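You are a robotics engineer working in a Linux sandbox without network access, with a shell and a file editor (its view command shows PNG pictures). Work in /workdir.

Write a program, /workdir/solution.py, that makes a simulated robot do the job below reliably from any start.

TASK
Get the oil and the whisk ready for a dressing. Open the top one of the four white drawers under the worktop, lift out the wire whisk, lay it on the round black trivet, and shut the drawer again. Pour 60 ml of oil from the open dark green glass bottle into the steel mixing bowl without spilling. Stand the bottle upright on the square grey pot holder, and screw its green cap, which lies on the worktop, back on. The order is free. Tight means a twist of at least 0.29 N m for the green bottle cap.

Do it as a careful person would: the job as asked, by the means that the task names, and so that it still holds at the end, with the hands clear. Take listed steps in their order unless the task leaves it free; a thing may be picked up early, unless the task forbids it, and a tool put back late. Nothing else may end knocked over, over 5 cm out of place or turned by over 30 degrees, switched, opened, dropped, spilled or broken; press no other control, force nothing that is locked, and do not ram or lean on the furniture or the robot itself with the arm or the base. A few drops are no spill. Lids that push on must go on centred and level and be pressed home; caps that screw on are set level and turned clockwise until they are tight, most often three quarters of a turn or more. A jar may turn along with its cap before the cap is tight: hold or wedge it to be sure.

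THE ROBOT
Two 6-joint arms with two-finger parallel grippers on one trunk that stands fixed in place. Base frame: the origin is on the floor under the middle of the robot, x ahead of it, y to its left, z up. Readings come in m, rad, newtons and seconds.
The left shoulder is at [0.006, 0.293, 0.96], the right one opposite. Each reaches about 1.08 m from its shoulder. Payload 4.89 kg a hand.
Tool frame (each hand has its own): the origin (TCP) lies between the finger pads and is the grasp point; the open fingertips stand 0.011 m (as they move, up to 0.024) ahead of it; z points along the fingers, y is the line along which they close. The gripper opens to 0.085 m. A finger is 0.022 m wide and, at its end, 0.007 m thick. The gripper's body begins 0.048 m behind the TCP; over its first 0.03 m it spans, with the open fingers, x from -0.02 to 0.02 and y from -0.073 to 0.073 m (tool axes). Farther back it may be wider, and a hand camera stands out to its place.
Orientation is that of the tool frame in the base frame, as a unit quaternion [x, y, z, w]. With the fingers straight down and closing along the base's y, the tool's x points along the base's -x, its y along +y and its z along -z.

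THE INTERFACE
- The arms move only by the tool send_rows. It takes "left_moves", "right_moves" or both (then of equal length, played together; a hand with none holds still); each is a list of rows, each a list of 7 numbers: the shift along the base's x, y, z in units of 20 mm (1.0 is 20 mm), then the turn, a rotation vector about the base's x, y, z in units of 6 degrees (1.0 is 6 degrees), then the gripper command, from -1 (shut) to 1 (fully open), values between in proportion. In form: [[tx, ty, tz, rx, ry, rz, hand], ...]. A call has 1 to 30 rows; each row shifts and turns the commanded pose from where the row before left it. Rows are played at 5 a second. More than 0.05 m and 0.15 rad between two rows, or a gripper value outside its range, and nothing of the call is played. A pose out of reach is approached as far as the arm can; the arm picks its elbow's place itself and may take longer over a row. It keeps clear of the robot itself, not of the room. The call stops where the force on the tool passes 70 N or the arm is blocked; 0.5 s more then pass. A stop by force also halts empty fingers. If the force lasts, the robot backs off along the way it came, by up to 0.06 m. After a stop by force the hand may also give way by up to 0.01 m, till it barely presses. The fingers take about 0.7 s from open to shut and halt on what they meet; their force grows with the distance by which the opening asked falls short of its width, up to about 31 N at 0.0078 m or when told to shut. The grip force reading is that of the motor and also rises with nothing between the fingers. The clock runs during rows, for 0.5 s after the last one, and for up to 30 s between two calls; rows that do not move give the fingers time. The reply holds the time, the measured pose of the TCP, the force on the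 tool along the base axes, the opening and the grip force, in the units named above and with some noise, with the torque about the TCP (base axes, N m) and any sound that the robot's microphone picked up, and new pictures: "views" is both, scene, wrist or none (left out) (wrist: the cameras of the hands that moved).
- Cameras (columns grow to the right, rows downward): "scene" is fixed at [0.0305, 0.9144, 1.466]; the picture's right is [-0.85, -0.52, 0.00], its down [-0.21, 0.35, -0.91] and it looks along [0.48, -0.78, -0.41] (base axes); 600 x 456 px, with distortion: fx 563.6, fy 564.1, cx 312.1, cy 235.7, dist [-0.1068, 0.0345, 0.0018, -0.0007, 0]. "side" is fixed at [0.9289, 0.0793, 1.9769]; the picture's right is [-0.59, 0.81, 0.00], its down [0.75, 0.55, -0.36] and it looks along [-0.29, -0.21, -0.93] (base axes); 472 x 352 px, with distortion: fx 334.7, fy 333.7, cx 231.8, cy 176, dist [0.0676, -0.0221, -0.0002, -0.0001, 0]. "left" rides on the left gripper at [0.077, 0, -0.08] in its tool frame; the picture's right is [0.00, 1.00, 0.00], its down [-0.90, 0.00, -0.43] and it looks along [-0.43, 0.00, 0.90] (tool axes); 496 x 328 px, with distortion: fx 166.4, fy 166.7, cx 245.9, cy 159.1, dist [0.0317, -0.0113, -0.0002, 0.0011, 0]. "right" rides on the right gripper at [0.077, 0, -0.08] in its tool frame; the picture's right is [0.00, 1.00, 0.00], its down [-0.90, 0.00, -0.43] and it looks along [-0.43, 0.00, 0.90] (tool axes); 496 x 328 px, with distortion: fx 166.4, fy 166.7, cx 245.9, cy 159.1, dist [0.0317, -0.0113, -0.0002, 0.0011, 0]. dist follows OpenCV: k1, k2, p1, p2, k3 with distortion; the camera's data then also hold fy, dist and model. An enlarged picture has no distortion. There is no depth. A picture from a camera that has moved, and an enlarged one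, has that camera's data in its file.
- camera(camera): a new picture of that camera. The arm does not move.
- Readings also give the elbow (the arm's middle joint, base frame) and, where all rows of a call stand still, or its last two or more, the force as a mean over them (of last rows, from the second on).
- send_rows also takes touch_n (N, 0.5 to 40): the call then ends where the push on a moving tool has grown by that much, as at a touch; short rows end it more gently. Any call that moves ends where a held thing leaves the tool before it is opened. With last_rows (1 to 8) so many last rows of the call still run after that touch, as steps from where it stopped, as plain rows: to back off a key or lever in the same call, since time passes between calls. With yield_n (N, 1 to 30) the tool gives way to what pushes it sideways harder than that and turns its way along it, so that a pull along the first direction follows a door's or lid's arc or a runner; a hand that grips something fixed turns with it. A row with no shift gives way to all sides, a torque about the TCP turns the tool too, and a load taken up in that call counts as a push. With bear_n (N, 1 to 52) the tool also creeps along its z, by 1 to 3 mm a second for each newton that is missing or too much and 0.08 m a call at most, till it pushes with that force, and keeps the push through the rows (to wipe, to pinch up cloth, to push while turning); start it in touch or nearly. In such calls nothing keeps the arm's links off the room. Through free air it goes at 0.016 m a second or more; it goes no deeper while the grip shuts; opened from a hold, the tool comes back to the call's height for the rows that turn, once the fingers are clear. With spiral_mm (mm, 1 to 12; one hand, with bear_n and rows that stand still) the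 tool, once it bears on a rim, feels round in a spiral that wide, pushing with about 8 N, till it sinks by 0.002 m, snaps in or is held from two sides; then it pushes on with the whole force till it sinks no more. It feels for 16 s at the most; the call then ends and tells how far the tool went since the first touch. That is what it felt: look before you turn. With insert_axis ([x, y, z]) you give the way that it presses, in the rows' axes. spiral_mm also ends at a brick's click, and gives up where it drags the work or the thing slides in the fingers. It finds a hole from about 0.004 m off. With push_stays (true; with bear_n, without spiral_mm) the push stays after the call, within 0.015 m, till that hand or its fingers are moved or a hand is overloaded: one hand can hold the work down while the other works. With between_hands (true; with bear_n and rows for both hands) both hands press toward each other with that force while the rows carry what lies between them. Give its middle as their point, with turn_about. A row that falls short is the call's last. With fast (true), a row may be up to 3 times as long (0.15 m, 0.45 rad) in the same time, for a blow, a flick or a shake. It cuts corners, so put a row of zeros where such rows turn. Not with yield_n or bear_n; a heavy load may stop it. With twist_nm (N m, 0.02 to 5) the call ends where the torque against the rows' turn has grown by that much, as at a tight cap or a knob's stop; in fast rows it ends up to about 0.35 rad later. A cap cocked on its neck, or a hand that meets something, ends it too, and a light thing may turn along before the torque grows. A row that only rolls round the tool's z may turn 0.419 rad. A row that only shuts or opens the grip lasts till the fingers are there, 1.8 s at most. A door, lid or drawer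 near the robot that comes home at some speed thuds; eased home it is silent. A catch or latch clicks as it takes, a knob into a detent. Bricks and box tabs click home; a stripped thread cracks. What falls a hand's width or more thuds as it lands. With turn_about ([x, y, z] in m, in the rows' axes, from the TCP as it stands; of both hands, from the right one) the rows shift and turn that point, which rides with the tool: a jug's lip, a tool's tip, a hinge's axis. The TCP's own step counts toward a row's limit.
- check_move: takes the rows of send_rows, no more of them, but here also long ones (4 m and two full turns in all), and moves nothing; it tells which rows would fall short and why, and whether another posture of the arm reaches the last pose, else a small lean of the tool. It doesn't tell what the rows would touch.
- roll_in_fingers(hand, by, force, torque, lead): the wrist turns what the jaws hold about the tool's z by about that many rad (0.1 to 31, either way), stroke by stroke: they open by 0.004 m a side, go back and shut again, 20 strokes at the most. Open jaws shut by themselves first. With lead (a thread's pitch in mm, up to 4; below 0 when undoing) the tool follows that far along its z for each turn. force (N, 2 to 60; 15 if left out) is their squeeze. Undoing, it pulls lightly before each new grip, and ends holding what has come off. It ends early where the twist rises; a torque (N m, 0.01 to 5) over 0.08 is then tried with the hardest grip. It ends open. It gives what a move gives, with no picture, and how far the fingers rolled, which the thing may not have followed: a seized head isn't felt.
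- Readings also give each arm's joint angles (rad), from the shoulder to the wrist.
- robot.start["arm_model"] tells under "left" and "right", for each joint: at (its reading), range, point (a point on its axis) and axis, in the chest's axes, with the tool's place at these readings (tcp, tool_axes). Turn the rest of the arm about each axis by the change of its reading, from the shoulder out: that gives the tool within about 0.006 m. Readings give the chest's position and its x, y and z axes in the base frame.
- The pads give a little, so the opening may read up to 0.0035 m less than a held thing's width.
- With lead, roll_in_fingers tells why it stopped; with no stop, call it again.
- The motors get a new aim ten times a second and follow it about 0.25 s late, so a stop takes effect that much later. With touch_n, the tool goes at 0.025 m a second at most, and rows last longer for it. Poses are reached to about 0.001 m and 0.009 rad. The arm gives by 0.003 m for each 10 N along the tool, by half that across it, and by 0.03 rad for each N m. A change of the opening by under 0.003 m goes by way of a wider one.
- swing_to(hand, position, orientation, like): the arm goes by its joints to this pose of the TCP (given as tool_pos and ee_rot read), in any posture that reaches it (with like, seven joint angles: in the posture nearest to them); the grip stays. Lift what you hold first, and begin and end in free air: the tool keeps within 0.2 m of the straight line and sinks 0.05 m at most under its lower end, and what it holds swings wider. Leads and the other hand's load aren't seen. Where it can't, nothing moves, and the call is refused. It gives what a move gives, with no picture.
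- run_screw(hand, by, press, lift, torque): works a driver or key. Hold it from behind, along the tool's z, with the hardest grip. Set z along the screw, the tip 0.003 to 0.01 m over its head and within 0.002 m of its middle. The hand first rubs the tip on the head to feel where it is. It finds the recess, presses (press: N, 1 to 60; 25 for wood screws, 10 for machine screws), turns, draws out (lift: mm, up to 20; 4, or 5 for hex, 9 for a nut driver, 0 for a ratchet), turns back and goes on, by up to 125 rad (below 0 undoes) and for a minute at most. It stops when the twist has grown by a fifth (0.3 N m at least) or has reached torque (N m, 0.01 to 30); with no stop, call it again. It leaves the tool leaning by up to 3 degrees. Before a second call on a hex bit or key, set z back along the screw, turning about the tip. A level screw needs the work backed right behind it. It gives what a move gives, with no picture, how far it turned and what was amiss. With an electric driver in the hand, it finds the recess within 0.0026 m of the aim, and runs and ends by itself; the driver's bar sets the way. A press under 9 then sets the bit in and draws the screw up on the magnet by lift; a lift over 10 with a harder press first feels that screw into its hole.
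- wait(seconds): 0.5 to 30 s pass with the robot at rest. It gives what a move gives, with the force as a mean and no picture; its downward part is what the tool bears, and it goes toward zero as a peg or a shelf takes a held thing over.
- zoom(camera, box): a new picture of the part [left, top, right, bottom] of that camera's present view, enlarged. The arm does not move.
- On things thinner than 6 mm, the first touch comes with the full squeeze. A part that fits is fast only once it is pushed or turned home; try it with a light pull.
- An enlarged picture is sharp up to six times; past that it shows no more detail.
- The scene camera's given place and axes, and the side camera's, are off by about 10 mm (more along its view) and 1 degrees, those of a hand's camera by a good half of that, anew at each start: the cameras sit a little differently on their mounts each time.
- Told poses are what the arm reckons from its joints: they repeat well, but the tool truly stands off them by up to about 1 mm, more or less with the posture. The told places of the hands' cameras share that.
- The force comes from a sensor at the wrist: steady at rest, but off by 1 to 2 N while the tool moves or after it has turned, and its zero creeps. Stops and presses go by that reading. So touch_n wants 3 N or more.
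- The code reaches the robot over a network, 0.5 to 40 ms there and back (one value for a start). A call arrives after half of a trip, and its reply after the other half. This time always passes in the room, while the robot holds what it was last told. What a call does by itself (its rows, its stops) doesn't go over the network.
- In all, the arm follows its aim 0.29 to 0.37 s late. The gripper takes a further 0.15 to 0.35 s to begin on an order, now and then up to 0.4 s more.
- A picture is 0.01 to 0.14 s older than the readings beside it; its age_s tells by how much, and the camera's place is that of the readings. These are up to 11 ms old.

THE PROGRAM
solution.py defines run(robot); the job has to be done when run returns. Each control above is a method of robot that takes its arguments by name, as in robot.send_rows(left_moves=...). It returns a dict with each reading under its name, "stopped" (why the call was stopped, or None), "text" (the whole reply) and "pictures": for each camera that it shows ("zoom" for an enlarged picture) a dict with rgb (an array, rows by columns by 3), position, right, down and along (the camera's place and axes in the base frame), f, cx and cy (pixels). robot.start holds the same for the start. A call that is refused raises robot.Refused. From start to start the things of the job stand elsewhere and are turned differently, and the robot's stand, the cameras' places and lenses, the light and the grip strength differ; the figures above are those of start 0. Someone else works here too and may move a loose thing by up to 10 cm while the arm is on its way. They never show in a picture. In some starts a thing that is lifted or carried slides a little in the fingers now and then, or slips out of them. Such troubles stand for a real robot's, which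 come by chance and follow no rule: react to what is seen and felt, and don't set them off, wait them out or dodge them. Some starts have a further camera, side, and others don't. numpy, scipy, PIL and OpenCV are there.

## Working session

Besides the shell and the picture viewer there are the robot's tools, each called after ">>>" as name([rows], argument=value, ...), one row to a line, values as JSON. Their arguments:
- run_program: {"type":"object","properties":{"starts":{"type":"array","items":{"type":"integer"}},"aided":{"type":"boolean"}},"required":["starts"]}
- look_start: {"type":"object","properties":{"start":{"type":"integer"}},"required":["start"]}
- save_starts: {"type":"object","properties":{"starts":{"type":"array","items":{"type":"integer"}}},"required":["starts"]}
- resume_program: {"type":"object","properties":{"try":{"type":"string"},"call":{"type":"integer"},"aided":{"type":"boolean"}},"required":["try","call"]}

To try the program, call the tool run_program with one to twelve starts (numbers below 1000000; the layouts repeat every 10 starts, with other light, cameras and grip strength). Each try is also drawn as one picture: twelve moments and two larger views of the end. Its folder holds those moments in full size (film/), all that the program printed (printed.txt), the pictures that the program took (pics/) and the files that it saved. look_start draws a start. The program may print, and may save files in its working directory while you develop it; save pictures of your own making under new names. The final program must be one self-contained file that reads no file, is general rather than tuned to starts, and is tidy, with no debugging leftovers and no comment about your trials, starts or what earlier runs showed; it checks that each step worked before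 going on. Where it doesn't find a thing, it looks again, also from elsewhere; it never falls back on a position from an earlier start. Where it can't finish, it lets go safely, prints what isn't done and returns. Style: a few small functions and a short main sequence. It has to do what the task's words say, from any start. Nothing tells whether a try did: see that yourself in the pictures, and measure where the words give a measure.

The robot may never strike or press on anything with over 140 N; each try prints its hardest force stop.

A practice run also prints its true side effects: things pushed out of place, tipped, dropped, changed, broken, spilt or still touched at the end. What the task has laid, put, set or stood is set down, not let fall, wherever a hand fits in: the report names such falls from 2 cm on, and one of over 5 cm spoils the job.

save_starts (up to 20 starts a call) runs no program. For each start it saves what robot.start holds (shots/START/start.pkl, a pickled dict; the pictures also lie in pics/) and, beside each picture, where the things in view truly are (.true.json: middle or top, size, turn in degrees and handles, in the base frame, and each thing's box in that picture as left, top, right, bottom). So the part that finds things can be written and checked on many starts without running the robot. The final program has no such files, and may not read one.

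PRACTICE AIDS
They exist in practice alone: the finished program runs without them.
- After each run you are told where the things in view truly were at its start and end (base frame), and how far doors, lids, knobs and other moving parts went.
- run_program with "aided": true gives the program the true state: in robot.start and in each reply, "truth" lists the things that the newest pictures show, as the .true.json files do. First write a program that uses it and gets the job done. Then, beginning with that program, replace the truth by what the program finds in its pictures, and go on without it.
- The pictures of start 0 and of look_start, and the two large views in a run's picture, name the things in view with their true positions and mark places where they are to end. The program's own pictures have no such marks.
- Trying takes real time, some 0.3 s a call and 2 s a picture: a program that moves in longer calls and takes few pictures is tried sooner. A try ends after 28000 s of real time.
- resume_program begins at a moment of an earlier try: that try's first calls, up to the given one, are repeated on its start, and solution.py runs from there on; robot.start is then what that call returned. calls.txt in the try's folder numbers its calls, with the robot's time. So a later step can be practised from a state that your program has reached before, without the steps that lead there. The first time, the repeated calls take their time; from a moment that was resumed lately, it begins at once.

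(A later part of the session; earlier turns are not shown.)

```bash
cd /workdir; ls -R runs/002_start0 | head -60; cut -c1-420 runs/002_start0/printed.txt | head -70; cat runs/002_start0/calls.txt | cut -c1-200
```

```text
runs/002_start0:
calls.txt
film
film.png
pics
printed.txt
solution.py

runs/002_start0/film:
00_0s.png
01_0s.png
02_7s.png
03_7s.png
04_7s.png
05_18s.png
06_18s.png
07_48s.png
08_48s.png
09_48s.png
10_53s.png
11_53s.png

runs/002_start0/pics:
000_left.json
000_left.png
000_right.json
000_right.png
000_scene.json
000_scene.png
000_side.json
000_side.png
010_left.json
010_left.png
011_zoom.json
011_zoom.png
012_zoom.json
012_zoom.png
013_zoom.json
013_zoom.png
014_left.json
014_left.png
/workdir/runs/002_start0 ['.link', 'solution.py', 'printed.txt', 'pics'] 3.13.15 (main, Aug  5 2026, 12:25:43) [GCC 15.3.0] 2
['Refused', 'start']
[{'name': 'top worktop drawer', 'centre': [0.828, -0.329, 0.746], 'handles': [[0.654, -0.155, 0.762]], 'moves': 'slides', 'axis': [-0.71, 0.71, 0.0], 'now': 0.0, 'shut_open': [0.0, 0.475]}, {'name': 'trivet', 'centre': [0.66, -0.381, 0.879], 'size': [0.18, 0.18, 0.018], 'yaw': -46.0, 'tilt': 0, 'foot_top_z': [0.87, 0.888]}, {'name': 'olive oil bottle', 'centre': [0.932, 0.04, 1.016], 'size': [0.07, 0.07, 0.292], 'yaw
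1.1105279922485352 1.0 [0.3, 0.3, 0.1] [-0.04, 0.04, 0.0] [-0.1, 0.2, 0.2] [-0.03, 0.0, 0.0]
1.5190119743347168 2.0 [0.1, 0.0, 0.1] [0.01, 0.0, 0.0] [-0.4, 0.1, 0.0] [-0.02, -0.04, -0.01]
1.8109352588653564 4.6 [0.3, 0.0, 0.0] [0.01, 0.03, 0.0] [-0.2, 0.1, -0.1] [-0.02, 0.0, -0.01]
1.6265733242034912 7.1 [0.0, 0.3, -0.4] [-0.05, 0.01, 0.0] [-0.3, 0.2, 0.0] [-0.02, -0.02, -0.01]
8.654900312423706 17.6 [0.0, 0.3, -0.3] [-0.04, -0.01, 0.0] [-0.3, -0.3, 0.0] [0.03, -0.03, -0.01]
34.270447731018066 48.1 [0.1, -0.1, -0.1] [0.01, 0.0, 0.0] [-0.4, 0.0, 0.1] [-0.01, -0.02, -0.01]
time_s: 48.1
left_tool_pos: [0.359, 0.1479, 1.3243]
left_ee_rot: [0.0, 1.0, 0.0, 0.0]
left_force: [0.1, -0.1, -0.1]
left_mean force: [0.0, 0.26, -0.05]
left_wrist_torque: [0.01, 0.0, 0.0]
left_width: 0.0852
left_finger_force: 0.0
left_joint angles: [0.4, -0.15, 0.0, 1.227, 1.077, 1.571, 0.401]
left_elbow: [-0.0011, 0.4379, 1.3801]
right_tool_pos: [0.3434, -0.1816, 1.3139]
right_ee_rot: [0.0, 1.0, 0.0, 0.0]
right_force: [-0.4, 0.0, 0.1]
right_mean force: [-0.24, -0.2, 0.16]
right_wrist_torque: [-0.01, -0.02, -0.01]
right_width: 0.0852
right_finger_force: 0.1
right_joint angles: [0.33, -0.241, 0.0, 1.326, 1.086, 1.571, 0.33]
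right_elbow: [-0.038, -0.4459, 1.3729]
chest position: [0.0002, 0.0, 0.96]
chest axes: [[1.0, 0.0, 0.0], [0.0, 1.0, 0.0], [0.0, 0.0, 1.0]]
['stopped', 'text', 'time_s', 'left_tool_pos', 'left_ee_rot', 'left_force', 'left_mean force', 'left_wrist_torque', 'left_width', 'left_finger_force', 'left_joint angles', 'left_elbow', 'right_tool_pos', 'right_ee_rot', 'right_force', 'right_mean force', 'right_wrist_torque', 'right_width', 'right_finger_force', 'right_joint angles', 'right_elbow', 'chest position', 'chest axes', 'truth', 'pictures']
5.975266933441162
time_s: 51.7
left_tool_pos: [0.6585, 0.1478, 1.3251]
left_ee_rot: [0.001, 0.988, -0.001, 0.154]
left_force: [-0.6, 0.9, 0.2]
left_wrist_torque: [-0.11, -0.1, -0.02]
left_width: 0.0852
left_finger_force: 0.0
left_joint angles: [0.25, 0.291, 0.0, 0.864, 1.456, 1.644, 0.237]
left_elbow: [0.1761, 0.3829, 1.367]
right_tool_pos: [0.3431, -0.1815, 1.314]
right_ee_rot: [0.0, 1.0, 0.0, 0.001]
right_force: [-0.5, -0.3, 0.0]
right_wrist_torque: [0.06, -0.04, -0.03]
right_width: 0.0852
right_finger_force: 0.1
right_joint angles: [0.33, -0.241, 0.0, 1.326, 1.086, 1.571, 0.33]
right_elbow: [-0.038, -0.4459, 1.3729]
left joints allow a turn about the tool's z of: [3.142, -2.793]
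chest position: [-0.0, 0.0, 0.96]
chest axes: [[1.0, 0.0, 0.0002], [0.0, 1.0, 0.0], [-0.0002, 0.0, 1.0]]
[{'name': 'top worktop drawer', 'centre': [0.828, -0.329, 0.746], 'handles': [[0.654, -0.155, 0.762]], 'moves': 'slides', 'axis': [-0.71, 0.71, 0.0], 'now': 0.0, 'shut_open': [0.0, 0.475]}, {'name': 'trivet', 'centre': [0.66, -0.381, 0.879], 'size': [0.18, 0.18, 0.018], 'yaw': -46.0, 'tilt': 0, 'foot_top_z': [0.87, 0.888]}, {'name': 'olive oil bottle', 'centre': [0.932, 0.04, 1.016], 'size': [0.07, 0.07, 0.292], 'yaw
0.5710783004760742
2.19 times; it has an f, cx and cy of its own
['stopped', 'text', '2.19 times; it has an f, cx and cy of its own', 'truth', 'pictures']
{'position': array([0.5604, 0.1475, 1.3771]), 'right': array([ 0.0024,  1.    , -0.0018]), 'down': array([ 7.281e-01, -5.000e-04,  6.854e-01]), 'along': array([ 0.6854, -0.0029, -0.7281]), 'f': 364.1, 'cx': 346.3, 'cy': 235.2, 'age_s': 0.117, 'rgb': (324, 496, 3)}
[{'name': 'top worktop drawer', 'centre': [0.828, -0.329, 0.746], 'handles': [[0.654, -0.155, 0.762]], 'moves': 'slides', 'axis': [-0.71, 0.71, 0.0], 'now': 0.0, 'shut_open': [0.0, 0.475]}, {'name': 'trivet', 'centre': [0.66, -0.381, 0.879], 'size': [0.18, 0.18, 0.018], 'yaw': -46.0, 'tilt': 0, 'foot_top_z': [0.87, 0.888]}, {'name': 'olive oil bottle', 'centre': [0.932, 0.04, 1.016], 'size': [0.07, 0.07, 0.292], 'yaw
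{'position': array([0.5604, 0.1475, 1.377 ]), 'right': array([ 0.0024,  1.    , -0.0018]), 'down': array([ 7.280e-01, -5.000e-04,  6.855e-01]), 'along': array([ 0.6855, -0.003 , -0.728 ]), 'f': 161.1, 'cx': 247.2, 'cy': 156.4, 'age_s': 0.137, 'rgb': (324, 496, 3)}
{'position': array([0.0305, 0.9144, 1.466 ]), 'right': array([-0.8524, -0.5229,  0.    ]), 'down': array([-0.2131,  0.3474, -0.9132]), 'along': array([ 0.4775, -0.7784, -0.4076]), 'f': 1680.6, 'cx': 623.2, 'cy': 319.9, 'age_s': 0.114, 'rgb': (453, 600, 3)}
[{'name': 'top worktop drawer', 'centre': [0.828, -0.329, 0.746], 'handles': [[0.654, -0.155, 0.762]], 'moves': 'slides', 'axis': [-0.71, 0.71, 0.0], 'now': 0.0, 'shut_open': [0.0, 0.475]}, {'name': 'trivet', 'centre': [0.66, -0.381, 0.879], 'size': [0.18, 0.18, 0.018], 'yaw': -46.0, 'tilt': 0, 'foot_top_z': [0.87, 0.888]}, {'name': 'olive oil bottle', 'centre': [0.932, 0.04, 1.016], 'size': [0.07, 0.07, 0.292], 'yaw
0.9778480529785156
taken
['stopped', 'text', 'taken', 'truth', 'pictures']
{'stopped': None, 'text': 'left hand would fall short: row 1 (row 1: joint 3 at its end (1 is at the shoulder); short by 0.876 m and 0.0 rad; no clear posture reaches the last pose from here)', 'left hand would fall short': 'row 1 (row 1: joint 3 at its end (1 is at the shoulder); short by 0.876 m and 0.0 rad; no clear posture reaches the last pose from here)', 'truth': [{'name': 'top worktop drawer', 'centre': [0.82
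52.8
1 1.0 s wait
2 2.0 s wait
3 4.6 s wait
4 7.1 s wait
5 17.6 s wait
6 48.1 s wait
7 51.7 s send_rows
8 51.7 s zoom
9 51.7 s zoom
10 51.7 s zoom
11 51.8 s camera
12 51.8 s check_move
13 52.8 s wait
```

```bash
cd /workdir; cat > mont.py <<'E'
#!/usr/bin/env python3
import sys,os
from PIL import Image, ImageDraw
# usage: mont.py out cols scale files...
out,cols,sc=sys.argv[1],int(sys.argv[2]),float(sys.argv[3]); fs=sys.argv[4:]
ims=[Image.open(f).convert('RGB') for f in fs]
ims=[i.resize((int(i.size[0]*sc),int(i.size[1]*sc)),Image.LANCZOS) for i in ims]
w=max(i.size[0] for i in ims);h=max(i.size[1] for i in ims)
M=Image.new('RGB',(w*cols,h*((len(ims)+cols-1)//cols)))
for k,i in enumerate(ims):
    ImageDraw.Draw(i).text((3,3),'/'.join(fs[k].replace('/pics','').split('/')[-2:]),fill=(255,255,0))
    M.paste(i,((k%cols)*w,(k//cols)*h))
M.save(out)
E
chmod +x mont.py; ./mont.py tmp/a.png 2 1 runs/002_start0/pics/01[0-3]*.png
```

```text
(no output)
```

View /workdir/tmp/a.png

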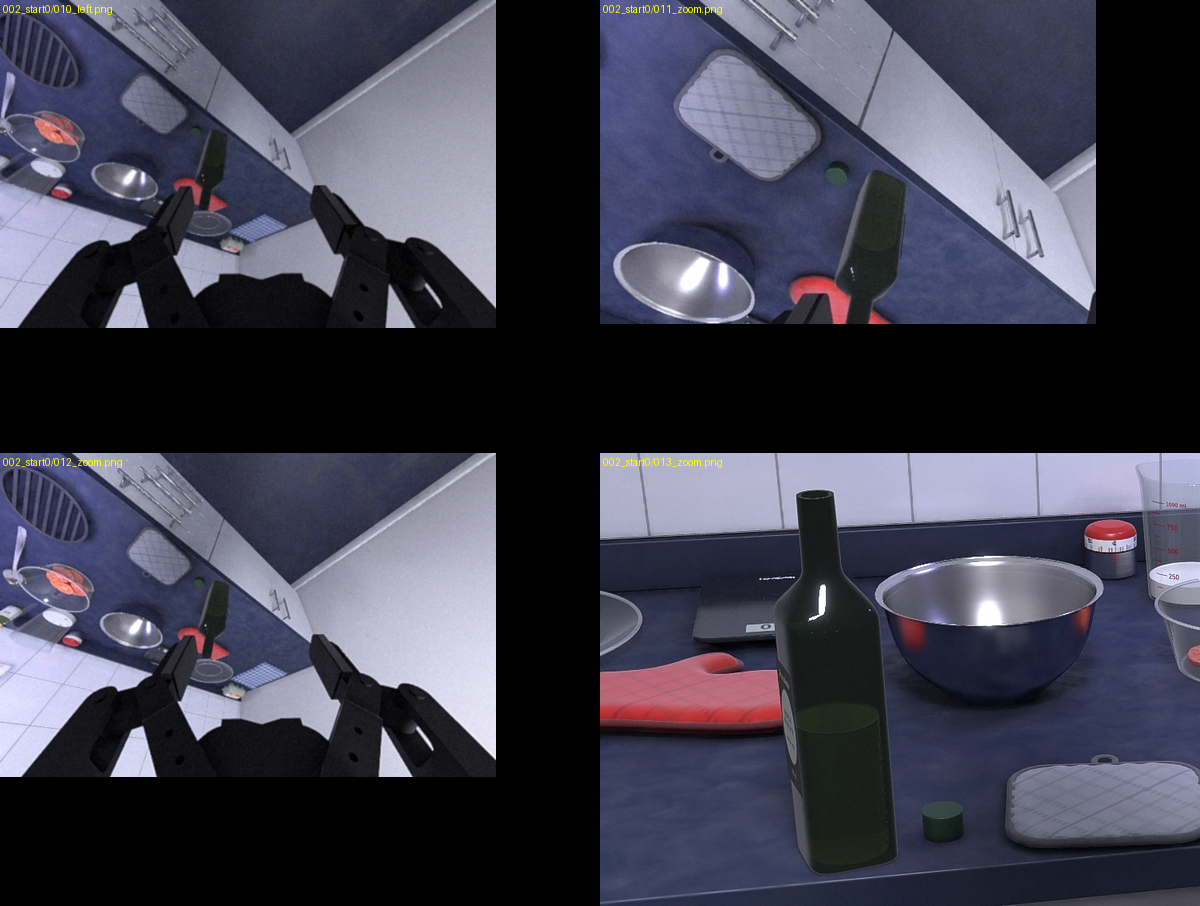

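```bash
cd /workdir; cat > tmp/lay.py <<'E'
import json,pickle,numpy as np,sys
def truth(i):
    s=pickle.load(open(f'/workdir/shots/{i}/start.pkl','rb'))
    T={}
    for c in s['pictures']:
        for t in json.load(open(f'/workdir/shots/{i}/pics/000_{c}.true.json'))['things']: T[t['name']]=t
    return s,T
if __name__=='__main__':
  for i in range(20):
    s,T=truth(i)
    d=T['top worktop drawer']; h=np.array(d['handles'][0]); n=np.array(d['axis']); n/=np.linalg.norm(n)
    a=-n; u=np.array([-a[1],a[0],0])
    f=lambda p:np.round([(np.array(p)-h)@a,(np.array(p)-h)@u],3)
    if i<10 or 'green bottle cap' in T: print(i,round(np.degrees(np.arctan2(a[1],a[0]))),'robot',f([0,0,0]),'L',f([.06,.42,0]),'R',f([.06,-.42,0]),*[f"{k[-6:]} {f(t['centre'])}" for k,t in T.items() if 'drawer' not in k])
  for i in range(4):
    s,T=truth(i)
    for h in ['left','right']:
        m=s['arm_model'][h]; P=np.array(m['point']); A=np.array(m['axis'])
        ax=A[1]
        pr=lambda v:np.linalg.norm(v-ax*(v@ax))
        print(h,P[0],pr(P[3]-P[1]),pr(P[4]-P[3]),(P[5]-P[0])@ax,np.linalg.norm(np.cross(P[6]-P[5],A[6])),(np.array(m['tcp'])-P[5])@A[6], pr(P[1]-P[0]))
E
python3 tmp/lay.py
```

```text
0 -45 robot [-0.572 -0.353] L [-0.827 -0.013] R [-0.233 -0.607] trivet [ 0.164 -0.156] bottle [0.059 0.334] g bowl [0.398 0.183] holder [0.11  0.117]
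1 45 robot [-0.572  0.547] L [-0.233  0.801] R [-0.827  0.207] trivet [ 0.123 -0.116] bottle [0.216 0.373] g bowl [0.338 0.182] holder [0.083 0.103]
2 0 robot [-0.672  0.247] L [-0.612  0.667] R [-0.612 -0.173] trivet [ 0.127 -0.092] bottle [0.209 0.453] g bowl [0.348 0.197] holder [0.128 0.117]
3 45 robot [-0.522  0.547] L [-0.182  0.802] R [-0.776  0.208] trivet [ 0.104 -0.138] bottle [0.051 0.444] g bowl [0.446 0.145] holder [0.082 0.113]
4 45 robot [-0.572  0.448] L [-0.233  0.702] R [-0.827  0.108] trivet [ 0.101 -0.115] bottle [0.177 0.485] g bowl [0.411 0.2  ] holder [0.127 0.117]
5 45 robot [-0.523  0.497] L [-0.183  0.752] R [-0.777  0.158] trivet [ 0.12  -0.173] bottle [0.087 0.416] g bowl [0.389 0.17 ] holder [0.093 0.064] le cap [0.078 0.257]
6 45 robot [-0.522  0.547] L [-0.182  0.802] R [-0.776  0.208] trivet [ 0.12  -0.185] bottle [0.122 0.497] g bowl [0.479 0.17 ] holder [0.102 0.055]
7 45 robot [-0.622  0.497] L [-0.282  0.752] R [-0.876  0.158] trivet [ 0.099 -0.181] bottle [0.173 0.267] g bowl [0.349 0.197] holder [0.111 0.039]
8 -45 robot [-0.472 -0.353] L [-0.726 -0.013] R [-0.132 -0.607] trivet [ 0.101 -0.107] bottle [0.177 0.352] g bowl [0.383 0.163] holder [0.128 0.117]
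9 45 robot [-0.622  0.297] L [-0.283  0.552] R [-0.877 -0.042] trivet [ 0.1   -0.187] bottle [0.207 0.45 ] g bowl [0.488 0.18 ] holder [0.12  0.133]
left [0.06 0.42 0.  ] 0.42501945790086215 0.3920382372187237 -0.13395406999999998 0.10004046659820016 -0.24211564000000005 2.2561246495245222e-05
right [ 0.06 -0.42  0.  ] 0.42501620508831883 0.39198674671476663 0.13402174 0.09999686894202288 0.24206011 1.5577141034404312e-05
left [0.06 0.42 0.  ] 0.42498318995133827 0.39203194086860654 -0.13398756999999997 0.10000172292758407 -0.24200605999999997 3.8898193973606206e-05
right [ 0.06 -0.42  0.  ] 0.4249787239233041 0.39202082744671857 0.13402245999999998 0.10005635806356084 0.24197973999999997 3.373684658513612e-05
left [0.06 0.42 0.  ] 0.42500924703555226 0.3919886473107735 -0.13401769999999996 0.09997770037537825 -0.24209481000000005 9.920955413850917e-06
right [ 0.06 -0.42  0.  ] 0.4249963083899416 0.39200173461441296 0.13396641999999997 0.10002791595720315 0.2419624 2.789670334166036e-05
left [0.06 0.42 0.  ] 0.4249463780868997 0.39201136444843043 -0.13400546 0.09995072119437308 -0.24205062999999996 2.7418362673633415e-05
right [ 0.06 -0.42  0.  ] 0.4250432166574706 0.3920340012800783 0.13401945999999995 0.09992160296644215 0.24205167000000002 3.671280900370112e-05
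```

```bash
mkdir -p /workdir/dev; cd /workdir/dev; cat > kin.py <<'E'
import cv2
import numpy as np
from scipy import ndimage, optimize
from scipy.spatial.transform import Rotation

UP = np.array([0.0, 0.0, 1.0])
SHOULDER = np.array([0.06, -0.42, 0.96])
UPPER, FORE, SIDE, WRIST, TOOL = 0.425, 0.392, 0.134, 0.100, 0.242
Q_MIN = np.array([-2.9, -1.6, 0.25, -1.1, 0.25, -3.0])
Q_MAX = np.array([2.9, 1.9, 2.75, 4.7, 2.75, 3.0])


def unit(v):
    return np.asarray(v, float) / np.linalg.norm(v, axis=-1, keepdims=True)


def heading(angle):
    return np.array([np.cos(angle), np.sin(angle), 0.0])


def turn(axis, angle):
    return Rotation.from_rotvec(np.asarray(axis, float) * angle).as_matrix()


def pose(position, rotation=np.eye(3)):
    T = np.eye(4)
    T[:3, :3], T[:3, 3] = rotation, position
    return T


def tool_pose(position, azimuth, pitch):
    """The fingers point along the azimuth, pitched below the level, and close level; the camera is underneath."""
    z = heading(azimuth) * np.cos(pitch) - UP * np.sin(pitch)
    y = heading(azimuth + np.pi / 2)
    return pose(position, np.column_stack([np.cross(y, z), y, z]))


def mirrored(hand, T):
    M = np.diag([1.0, -1.0 if hand == "left" else 1.0, 1.0, 1.0])
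    return M @ T @ M


def ik(hand, poses):
    T = mirrored(hand, np.asarray(poses).reshape(-1, 4, 4))
    x, z = T[:, :3, 0], T[:, :3, 2]
    W = T[:, :3, 3] - TOOL * z - SHOULDER
    with np.errstate(invalid="ignore"):
        q1 = np.arctan2(W[:, 1], W[:, 0]) - np.arcsin(SIDE / np.hypot(W[:, 0], W[:, 1]))
        out = np.column_stack([np.cos(q1), np.sin(q1), 0 * q1])
        q5 = np.arccos(np.sum(z * np.cross(UP, out), 1))
        bend = np.arctan2(-np.sum(z * out, 1), -z[:, 2])
        w = np.cos(bend)[:, None] * out - np.sin(bend)[:, None] * UP
        q6 = np.arctan2(np.sum(x * np.cross(w, z), 1), -np.sum(x * w, 1))
        r, h = np.sum((W - WRIST * w) * out, 1), (W - WRIST * w)[:, 2]
        q3 = np.arccos((r * r + h * h - UPPER ** 2 - FORE ** 2) / (2 * UPPER * FORE))
        q2 = np.arctan2(r, h) - np.arctan2(FORE * np.sin(q3), UPPER + FORE * np.cos(q3))
    q = np.column_stack([q1, q2, q3, q2 + q3 - bend, q5, q6])
    q[~np.all((q >= Q_MIN) & (q <= Q_MAX), 1)] = np.nan
    return q


def fk(hand, q):
    """Tool poses, and the points along the arm from the shoulder to the wrist."""
    q1, q2, q3, q4, q5, q6 = np.atleast_2d(q).T[:, :, None]
    out = np.hstack([np.cos(q1), np.sin(q1), 0 * q1])
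    side = np.cross(UP, out)
    leaning = lambda a: np.sin(a) * out + np.cos(a) * UP
    elbow = SHOULDER + UPPER * leaning(q2)
    wrist = elbow + FORE * leaning(q2 + q3)
    w = leaning(q2 + q3 - q4 + np.pi / 2)
    z = side * np.cos(q5) - leaning(q2 + q3 - q4) * np.sin(q5)
    x = np.cross(w, z) * np.sin(q6) - w * np.cos(q6)
    knuckle = wrist + SIDE * side + WRIST * w
    T = np.tile(np.eye(4), (len(out), 1, 1))
    T[:, :3] = np.stack([x, np.cross(z, x), z, knuckle + TOOL * z], 2)
    links = np.stack([SHOULDER + 0.14 * side, elbow + 0.14 * side, elbow, wrist, wrist - 0.02 * side, wrist + SIDE * side,
                      wrist + SIDE * side - 0.02 * w, knuckle, knuckle - 0.02 * z, knuckle + 0.14 * z], 1)
    return mirrored(hand, T), links * [1, -1 if hand == "left" else 1, 1]
E
cat > t.py <<'E'
from kin import *
import pickle
for i in range(3):
    s=pickle.load(open(f'../shots/{i}/start.pkl','rb'))
    for h in ['left','right']:
        q=np.delete(s[h+'_joint angles'],2); T=pose(s[h+'_tool_pos'],Rotation.from_quat(s[h+'_ee_rot']).as_matrix())
        print(np.abs(fk(h,q)[0][0]-T).max().round(4), (ik(h,T)-q).round(3))
q=np.array([0.25, 0.291, 0.864, 1.456, 1.644, 0.237]);T=pose([0.6585, 0.1478, 1.3251],Rotation.from_quat([0.001, 0.988, -0.001, 0.154]).as_matrix())
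print((fk('left',q)[0][0]-T).round(4), (ik('left',T)-q).round(3))
E
python3 t.py; cd ..; python3 -c "
from PIL import Image
import numpy as np
ims=[np.array(Image.open(f'shots/{i}/pics/000_{c}.png').convert('RGB')) for i in range(1,4) for c in ['left','right']]
ims=[((a/255.)**0.5*255).astype('uint8')[130:] for a in ims]
Image.fromarray(np.vstack([np.hstack(ims[k:k+2]) for k in (0,2,4)])).save('tmp/a.png')"
```

```text
0.0003 [[-0.    -0.    -0.    -0.001 -0.    -0.   ]]
0.001 [[-0.001  0.    -0.001 -0.001 -0.    -0.001]]
0.0016 [[-0.001  0.001 -0.001 -0.001 -0.002 -0.001]]
0.0021 [[ 0.    -0.     0.001 -0.001 -0.001  0.   ]]
0.0003 [[ 0. -0.  0. -0. -0.  0.]]
0.002 [[-0.     0.     0.001 -0.001 -0.002 -0.001]]
[[ 0.0001 -0.0001  0.0002  0.0002]
 [-0.0001  0.     -0.     -0.0007]
 [-0.0002 -0.      0.0001 -0.0005]
 [ 0.      0.      0.      0.    ]] [[-0.001 -0.001 -0.001 -0.001 -0.    -0.001]]
```

View /workdir/tmp/a.png

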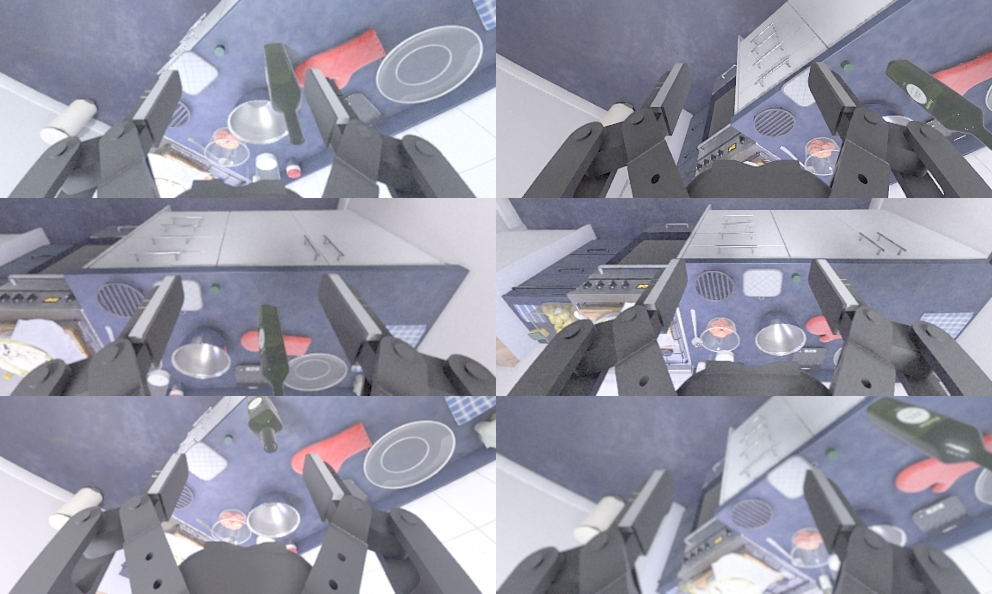

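```bash
cd /workdir/dev; cat > motion.py <<'E'


class Trouble(Exception):
    """A step cannot be finished."""


def moved(T, shift):
    return pose(T[:3, 3] + shift, T[:3, :3])


def turned(T, point, axis, angle):
    R = turn(axis, angle)
    return pose(point + R @ (T[:3, 3] - point), R @ T[:3, :3])


def backed(T, distance):
    return moved(T, -distance * T[:3, 2])


def line(*poses, step=0.01):
    """Poses along straight legs through the given ones."""
    path = [poses[0]]
    for A, B in zip(poses, poses[1:]):
        shift, spin = difference(A, B)
        n = int(max(np.linalg.norm(shift) / step, np.linalg.norm(spin) / (3 * step))) + 1
        path += [pose(A[:3, 3] + k / n * shift, turn(spin, k / n) @ A[:3, :3]) for k in range(1, n + 1)]
    return np.array(path)


def difference(A, B):
    return B[:3, 3] - A[:3, 3], Rotation.from_matrix(B[:3, :3] @ A[:3, :3].T).as_rotvec()


def block(frame, low, high, radius=0.0):
    """An obstacle: a box in a frame, its upright edges rounded off."""
    low, high = np.array(low, float), np.array(high, float)
    return frame @ pose((low + high) / 2), (high - low) / 2 - [radius, radius, 0], radius


def column(foot, radius, height):
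    return block(pose(foot), [-radius, -radius, 0], [radius, radius, height], radius)


def distance_to(obstacle, points):
    frame, half, radius = obstacle
    d = np.abs((points - frame[:3, 3]) @ frame[:3, :3]) - half
    level = np.linalg.norm(np.maximum(d[..., :2], 0), axis=-1) + np.minimum(d[..., :2].max(-1), 0) - radius
    return np.hypot(np.maximum(level, 0), np.maximum(d[..., 2], 0)) + np.minimum(np.maximum(level, d[..., 2]), 0)


LINKS = [(0, 1, 8, 0.06), (1, 2, 3, 0.062), (2, 3, 9, 0.045), (4, 5, 4, 0.048), (6, 7, 3, 0.048), (8, 9, 5, 0.045)]
HAND_BALLS = np.array([[0, 0, -0.075, 0.032], [0.085, 0, -0.092, 0.026]]
                      + [[0, s * y, z, r] for s in (-1, 1) for y, z, r in [(0.05, -0.065, 0.024), (0.052, -0.03, 0.014), (0.046, -0.002, 0.012)]])


class Arm:
    def __init__(self, cell, hand):
        self.cell, self.hand = cell, hand
        self.opening = 0.085
        self.load = np.zeros((0, 4))
        self.home = self.pose

    def read(self, name):
        return np.array(self.cell.state[f"{self.hand}_{name}"])

    @property
    def pose(self):
        return fk(self.hand, self.joints)[0][0] @ np.diag([1, 1, 1, 0.0]) + pose(self.read("tool_pos"), np.zeros((3, 3)))

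    @property
    def joints(self):
        return np.delete(self.read("joint angles"), 2)

    @property
    def other(self):
        return next(arm for arm in self.cell.arms if arm is not self)

    def balls(self, q, load=None):
        T, links = fk(self.hand, q)
        tool = np.vstack([HAND_BALLS, self.load if load is None else load])
        centres = [np.linspace(links[:, a], links[:, b], n, axis=1) for a, b, n, _ in LINKS]
        centres.append(T[:, None, :3, 3] + np.einsum("nij,kj->nki", T[:, :3, :3], tool[:, :3]))
        return np.concatenate(centres, 1), np.concatenate([[r] * n for _, _, n, r in LINKS] + [tool[:, 3]])

    def clearances(self, q, ignore=(), other=None, load=None):
        """For each posture the gap to the room, and to the other arm in the given posture."""
        centres, radii = self.balls(q, load)
        gaps = [distance_to(o, centres) - radii for name, o in self.cell.obstacles.items() if name not in ignore]
        if other is not None:
            theirs, sizes = self.other.balls(other)
            gaps.append((cdist(centres.reshape(-1, 3), theirs[0]) - sizes - 0.01).min(1).reshape(len(centres), -1) - radii)
        return np.min(gaps, (0, 2))

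    def ease(self, poses, **options):
        """How comfortably the arm passes through the poses, in metres to spare; below zero where it can't."""
        q = ik(self.hand, poses)
        if np.isnan(q).any() or np.abs(np.diff(q, axis=0)).max(initial=0) > 1.2:
            return -1.0
        return min(self.clearances(q, **options).min(), 0.005 + 0.1 * np.minimum(q - Q_MIN, Q_MAX - q).min())

    def rows(self, path, speed):
        """Rows along a path of poses, which gather speed and lose it gently."""
        steps = np.array([np.concatenate(difference(A, B)) for A, B in zip(path, path[1:])])
        length = np.maximum(np.linalg.norm(steps[:, :3], axis=1), np.linalg.norm(steps[:, 3:], axis=1) / 3)
        along = np.concatenate([[0], np.cumsum(length + 1e-9)])
        n = int(along[-1] / (0.2 * speed)) + 2
        pace = np.minimum(np.minimum(np.arange(1, n + 1), np.arange(n, 0, -1)), 2)
        stops = [path[0]]
        for s in np.interp(np.cumsum(pace) / pace.sum() * along[-1], along, np.arange(len(path))):
            k = min(int(s), len(steps) - 1)
            stops.append(pose(path[k][:3, 3] + (s - k) * steps[k, :3], turn(steps[k, 3:], s - k) @ path[k][:3, :3]))
        return [self.row(*difference(A, B)) for A, B in zip(stops, stops[1:])]

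    def row(self, shift=(0, 0, 0), spin=(0, 0, 0)):
        return [*(np.array(shift) / 0.02).tolist(), *(np.degrees(spin) / 6).tolist(), float(self.opening / 0.0425 - 1)]

    def play(self, rows, **options):
        for k in range(0, len(rows), 30):
            reply = self.cell.call("send_rows", **{self.hand + "_moves": rows[k:k + 30]}, **options)
            if reply["stopped"]:
                break
        return reply["stopped"]

    def move(self, *poses, speed=0.15, **options):
        return self.play(self.rows(line(self.pose, *poses), speed), **options)

    def grip(self, opening):
        self.opening = opening
        self.play([self.row()])
        return float(self.read("width"))

    def route(self, goal, upright=False):
        """A path of poses to the goal that keeps off the room and the other arm, or None."""
        start, end = self.joints, ik(self.hand, goal)[0]
        if np.isnan(end).any():
            return None
        gaps = lambda q: self.clearances(q, other=self.other.joints)
        first, last = gaps(np.array([start, end])) - 0.002
        if last < -0.01:
            return None
        rng = np.random.default_rng(0)
        for spread in np.linspace(0, 1, 400):
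            if upright:
                path = self.upright_path(goal, rng, spread)
                q = ik(self.hand, path)
            else:
                vias = np.linspace(start, end, 4)[1:3] + spread ** 0.5 * (rng.normal(size=6) + 0.5 * rng.normal(size=(2, 6))) * [0.6, 0.5, 0.5, 0.5, 0.3, 0]
                corners = np.vstack([start, np.clip(vias, Q_MIN, Q_MAX), end])
                q = np.vstack([np.linspace(a, b, int(np.abs(b - a).max() / 0.04) + 2) for a, b in zip(corners, corners[1:])])
                path = fk(self.hand, q)[0]
            if np.isnan(q).any() or np.abs(np.diff(q, axis=0)).max() > 0.5:
                continue
            needed = np.minimum(first + 0.03 * np.abs(q - start).max(1), last + 0.03 * np.abs(q - end).max(1))
            if np.all(gaps(q) >= np.minimum(needed, 0.04 - 0.025 * spread)):
                return [self.pose, *path[1:-1], goal]
        return None

    def upright_path(self, goal, rng, spread):
        """Round the shoulder to the goal, turning about the vertical only."""
        base = mirrored(self.hand, pose(SHOULDER))[:3, 3]
        polar = lambda p: np.array([np.hypot(*(p - base)[:2]), np.arctan2(p[1] - base[1], p[0] - base[0]), p[2] - base[2]])
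        a, b = polar(self.pose[:3, 3]), polar(goal[:3, 3])
        R = self.pose[:3, :3]
        spin = Rotation.from_matrix(turn(UP, a[1] - b[1]) @ goal[:3, :3] @ R.T).as_rotvec()
        bulge = spread ** 0.5 * np.array([0.2 * rng.normal(), 0.2 * rng.normal(), 0.3 * rng.random()])
        path = []
        for s in np.linspace(0, 1, 40):
            r, angle, z = a + s * (b - a) + np.sin(np.pi * s) * bulge
            path.append(pose(base + r * heading(angle) + z * UP, turn(UP, angle - a[1]) @ turn(spin, s) @ R))
        return np.array(path)

    def go(self, goal, speed=0.24, upright=False):
        path = self.route(goal, upright)
        if path is None:
            raise Trouble(f"the {self.hand} arm finds no clear way")
        return self.play(self.rows(path, speed))


class Cell:
    def __init__(self, robot):
        self.robot, self.state = robot, dict(robot.start)
        self.arms = [Arm(self, "left"), Arm(self, "right")]
        self.obstacles = {"trunk": block(np.eye(4), [-0.1, -0.53, 0.74], [0.15, 0.53, 0.8]), "mast": column([-0.04, 0, 0], 0.04, 2.0)}

    def call(self, control, **arguments):
        reply = getattr(self.robot, control)(**arguments)
        self.state.update(reply)
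        return reply

    def furnish(self, F):
        self.front = F
        self.obstacles.update(worktop=block(F, [0.0, -0.27, 0.83], [0.8, 1.4, 0.87]),
                              cupboards=block(F, [0.03, -0.27, 0], [0.8, 1.4, 0.87]),
                              cooker=block(F, [0.06, -0.9, 0], [0.8, -0.29, 1.02]),
                              wall=block(F, [0.7, -2, 0], [1, 2, 3]))
E
sed -i 's/^from scipy.spatial.transform/from scipy.spatial.distance import cdist\nfrom scipy.spatial.transform/' kin.py
cat > dbg.py <<'E'


import pickle, json, time
_call = Cell.call
LOG = []
def _logged(self, control, **a):
    t = time.time()
    r = _call(self, control, **a)
    LOG.append(1)
    if r.get('pictures'):
        pickle.dump({'pictures': r['pictures'], 'args': a, 'state': {k: v for k, v in self.state.items() if k != 'pictures'}}, open(f'call{len(LOG):03d}.pkl', 'wb'))
    if control in ('zoom', 'camera'):
        print(f'#{len(LOG)}', control, a.get('camera'), np.round(a.get('box', [])))
        return r
    h = a.get('hand') or ('left' if 'left_moves' in a else 'right')
    extra = [l for l in r['text'].split('\n') if not l.startswith(('time_s', 'left_', 'right_', 'chest', 'left joints', 'right joints'))]
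    print(f'#{len(LOG)}', r.get('time_s'), control[:4], h[0], len(a.get(h + '_moves', [])), *[r.get(f'{h}_{k}') for k in ('tool_pos', 'force', 'wrist_torque', 'width')], r['stopped'] or '', *extra, flush=True)
    return r
Cell.call = _logged
TRUTH = {}
def truth(cell):
    for t in cell.state.get('truth', []): TRUTH[t['name']] = t
    return TRUTH
def true_front(T):
    d = T['top worktop drawer']; a = -unit(d['axis']); h = np.array(d['handles'][0]) + a * d['now']
    return pose(h * [1, 1, 0], np.column_stack([a, np.cross(UP, a), UP]))
E
cat > e1.py <<'E'
def run(robot):
    cell=Cell(robot); T=truth(cell); F=true_front(T); cell.furnish(F)
    cell.obstacles['bottle']=column(np.array(T['olive oil bottle']['centre'])-0.146*UP,0.045,0.295)
    L,R=cell.arms
    az=np.arctan2(F[1,0],F[0,0]); a=F[:3,0]; h=F[:3,3]+0.762*UP
    for arm in (L,R):
        p=arm.home[:3,3]
        for d,azi,pit in [([0.05,0,0.05],0,55),([0.15,0,0.05],60,70),([0.15,0,0.05],-60,70),([0.2,0,-0.05],0,100)]:
            arm.go(tool_pose(p+d,np.radians(azi),np.radians(pit))); cell.call('camera',camera=arm.hand); cell.call('zoom',camera=arm.hand,box=[100,0,400,198])
        arm.go(tool_pose([0.35,0.45 if arm is L else -0.3,1.3],0,np.pi/2))
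    G=tool_pose(h,az,np.radians(30))
    R.opening=0.085
    R.go(tool_pose(h-0.25*a+0.15*UP,az,np.radians(30))); cell.call('camera',camera='right'); cell.call('zoom',camera='right',box=[150,40,350,172])
    G=turned(G,h,G[:3,2],np.pi/2)
    R.opening=0.045
    R.go(backed(G,0.08)); cell.call('camera',camera='right')
    R.move(G,speed=0.05,touch_n=8); cell.call('camera',camera='right'); cell.call('zoom',camera='scene',box=[200,270,380,420])
    R.grip(0)
    R.move(moved(G,-0.1*a),speed=0.08,yield_n=10)
    R.move(turned(moved(G,-0.3*a),h-0.3*a,F[:3,1],np.radians(25)),speed=0.08)
    cell.call('camera',camera='scene');print(truth(cell)['top worktop drawer'])
    R.grip(0.045); R.move(backed(R.pose,0.08))
    cell.obstacles['drawer']=block(F,[-0.31,-0.25,0.66],[0.1,0.25,0.83])
    R.opening=0.085
    R.go(tool_pose(h-0.15*a+0.25*UP,az,np.radians(90))); cell.call('camera',camera='right'); print(truth(cell))
    cell.call('zoom',camera='right',box=[100,0,400,198]);cell.call('camera',camera='side')
E
cat kin.py motion.py dbg.py e1.py > ../solution.py
```

```text
(no output)
```

>>> run_program(starts=[2], aided=true)

```text
start 2: the program crashed; ended at 27 s after 26 calls; force stops 0; side effects: none; picture: runs/003_start2/film.png
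truly, at the start (base frame, m): top worktop drawer middle [0.918, -0.247, 0.746], slid to 0.0 (shut 0.0, open 0.475); trivet middle [0.799, -0.339, 0.879], turned 3.0 degrees; olive oil bottle middle [0.881, 0.206, 1.016], turned 70.0 degrees; steel mixing bowl middle [1.02, -0.05, 0.922], turned -90.0 degrees; pot holder middle [0.8, -0.13, 0.876], turned -90.0 degrees
truly, at the end (base frame, m): top worktop drawer middle [0.918, -0.247, 0.746], slid to 0.0 (shut 0.0, open 0.475); trivet middle [0.799, -0.339, 0.879], turned 3.0 degrees; olive oil bottle middle [0.881, 0.206, 1.016], turned 70.0 degrees; steel mixing bowl middle [1.02, -0.05, 0.922], turned -90.0 degrees; pot holder middle [0.8, -0.13, 0.876], turned -90.0 degrees
truly, parts that move: top worktop drawer slides from 0 (shut) to 475 (open) mm: 0 at the start, 0 to 0 on the way, 0 at the end
#1 1.9 send l 6 [0.4173, 0.1263, 1.3227] [-0.9, 0.2, -0.8] [0.0, -0.23, -0.05] 0.0851 
#2 camera left []
#3 zoom left [100   0 400 198]
#4 4.4 send l 9 [0.5168, 0.1258, 1.323] [-3.2, -0.5, -2.4] [0.11, -0.62, -0.15] 0.0851 
#5 camera left []
#6 zoom left [100   0 400 198]
#7 8.3 send l 16 [0.5172, 0.1256, 1.3228] [1.5, 0.9, 1.7] [0.0, 0.34, -0.09] 0.0851 
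#8 camera left []
#9 zoom left [100   0 400 198]
#10 11.0 send l 10 [0.5671, 0.1259, 1.2229] [-0.3, 0.3, 0.2] [-0.08, -0.02, 0.02] 0.0851 
#11 camera left []
#12 zoom left [100   0 400 198]
#13 13.7 send l 10 [0.3503, 0.4495, 1.3005] [-0.5, -0.1, 0.4] [0.03, -0.06, -0.02] 0.0851 
#14 15.5 send r 6 [0.3767, -0.2089, 1.3989] [1.4, -2.2, 0.4] [0.25, 0.18, 0.16] 0.0851 
#15 camera right []
#16 zoom right [100   0 400 198]
#17 18.0 send r 9 [0.4778, -0.209, 1.3992] [3.6, -0.5, 2.5] [0.02, 0.49, 0.17] 0.0851 
#18 camera right []
#19 zoom right [100   0 400 198]
#20 21.9 send r 16 [0.4766, -0.2082, 1.3988] [-2.4, -2.2, -2.1] [0.13, -0.32, 0.12] 0.0851 
#21 camera right []
#22 zoom right [100   0 400 198]
#23 24.6 send r 10 [0.5267, -0.2089, 1.2997] [-0.3, 0.9, -0.2] [-0.12, -0.04, 0.03] 0.0851 
#24 camera right []
#25 zoom right [100   0 400 198]
#26 26.5 send r 6 [0.3495, -0.3002, 1.2987] [0.2, 0.8, -0.2] [-0.1, 0.03, -0.01] 0.0851 
Traceback (most recent call last):
  File "solution.py", line 313, in run
    R.go(tool_pose(h-0.25*a+0.15*UP,az,np.radians(30))); cell.call('camera',camera='right'); cell.call('zoom',camera='right',box=[150,40,350,172])
    ~~~~^^^^^^^^^^^^^^^^^^^^^^^^^^^^^^^^^^^^^^^^^^^^^^^
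  File "solution.py", line 254, in go
    raise Trouble(f"the {self.hand} arm finds no clear way")
<run_path>.Trouble: the right arm finds no clear way
```

```bash
cd /workdir; ./mont.py tmp/a.png 4 0.8 $(ls runs/003_start2/pics/*.png | grep -v 000_); cd dev; cat > mock.py <<'E'
import pickle, json, sys, runpy, os
import numpy as np
from scipy.spatial.transform import Rotation
def load(i):
    s=pickle.load(open(f'/workdir/shots/{i}/start.pkl','rb'))
    T={}
    for c in s['pictures']:
        for t in json.load(open(f'/workdir/shots/{i}/pics/000_{c}.true.json'))['things']: T[t['name']]=t
    s['truth']=list(T.values())
    return s,T
class Mock:
    class Refused(Exception): pass
    def __init__(self,S,i):
        self.S=S; self.start,self.T=load(i); self.s={k:v for k,v in self.start.items() if k!='pictures'}; self.s['text']=''
        self.P={h:S['pose'](self.s[h+'_tool_pos'],Rotation.from_quat(self.s[h+'_ee_rot']).as_matrix()) for h in ('left','right')}
    def send_rows(self,**a):
        for h in ('left','right'):
            for r in a.get(h+'_moves',[]):
                r=np.array(r); assert np.linalg.norm(r[:3])<=2.5 and np.linalg.norm(r[3:6])*6<=np.degrees(0.42), r
                P=self.P[h]=self.S['pose'](self.P[h][:3,3]+r[:3]*.02,Rotation.from_rotvec(np.radians(r[3:6]*6)).as_matrix()@self.P[h][:3,:3])
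                self.s['time_s']=round(self.s['time_s']+0.2,1)
            if h+'_moves' in a:
                q=self.S['ik'](h,P)[0]; self.s[h+'_joint angles']=np.insert(q,2,0); self.s[h+'_tool_pos']=P[:3,3].round(4); self.s[h+'_ee_rot']=Rotation.from_matrix(P[:3,:3]).as_quat()
        self.s['time_s']+=0.5
        return dict(self.s)
    def camera(self,**a): return dict(stopped=None,text='',pictures={})
    zoom=camera
    def wait(self,**a): return dict(self.s)
if __name__=='__main__':
    os.chdir('/workdir/tmp'); S=runpy.run_path('/workdir/solution.py'); S['run'](Mock(S,int(sys.argv[1])))
E
sed -i 's/h-0.25\*a+0.15\*UP,az,np.radians(30)/h-0.18*a+0.18*UP,az,np.radians(55)/' e1.py; cat kin.py motion.py dbg.py e1.py > ../solution.py; python3 mock.py 2 2>&1| tail -22
```

```text
  File "/workdir/dev/mock.py", line 30, in <module>
    os.chdir('/workdir/tmp'); S=runpy.run_path('/workdir/solution.py'); S['run'](Mock(S,int(sys.argv[1])))
                                                                        ~~~~~~~~^^^^^^^^^^^^^^^^^^^^^^^^^^
  File "/workdir/solution.py", line 322, in run
    R.grip(0.045); R.move(backed(R.pose,0.08))
                   ~~~~~~^^^^^^^^^^^^^^^^^^^^^
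  File "/workdir/solution.py", line 204, in move
    return self.play(self.rows(line(self.pose, *poses), speed), **options)
                               ~~~~^^^^^^^^^^^^^^^^^^^
  File "/workdir/solution.py", line 103, in line
    shift, spin = difference(A, B)
                  ~~~~~~~~~~^^^^^^
  File "/workdir/solution.py", line 110, in difference
    return B[:3, 3] - A[:3, 3], Rotation.from_matrix(B[:3, :3] @ A[:3, :3].T).as_rotvec()
                                ~~~~~~~~~~~~~~~~~~~~^^^^^^^^^^^^^^^^^^^^^^^^^
  File "scipy/spatial/transform/_rotation.pyx", line 1159, in scipy.spatial.transform._rotation.Rotation.from_matrix
    u, s, vh = gufunc(a, signature=signature)
               ~~~~~~^^^^^^^^^^^^^^^^^^^^^^^^
    raise LinAlgError("SVD did not converge")
numpy.linalg.LinAlgError: SVD did not converge
```

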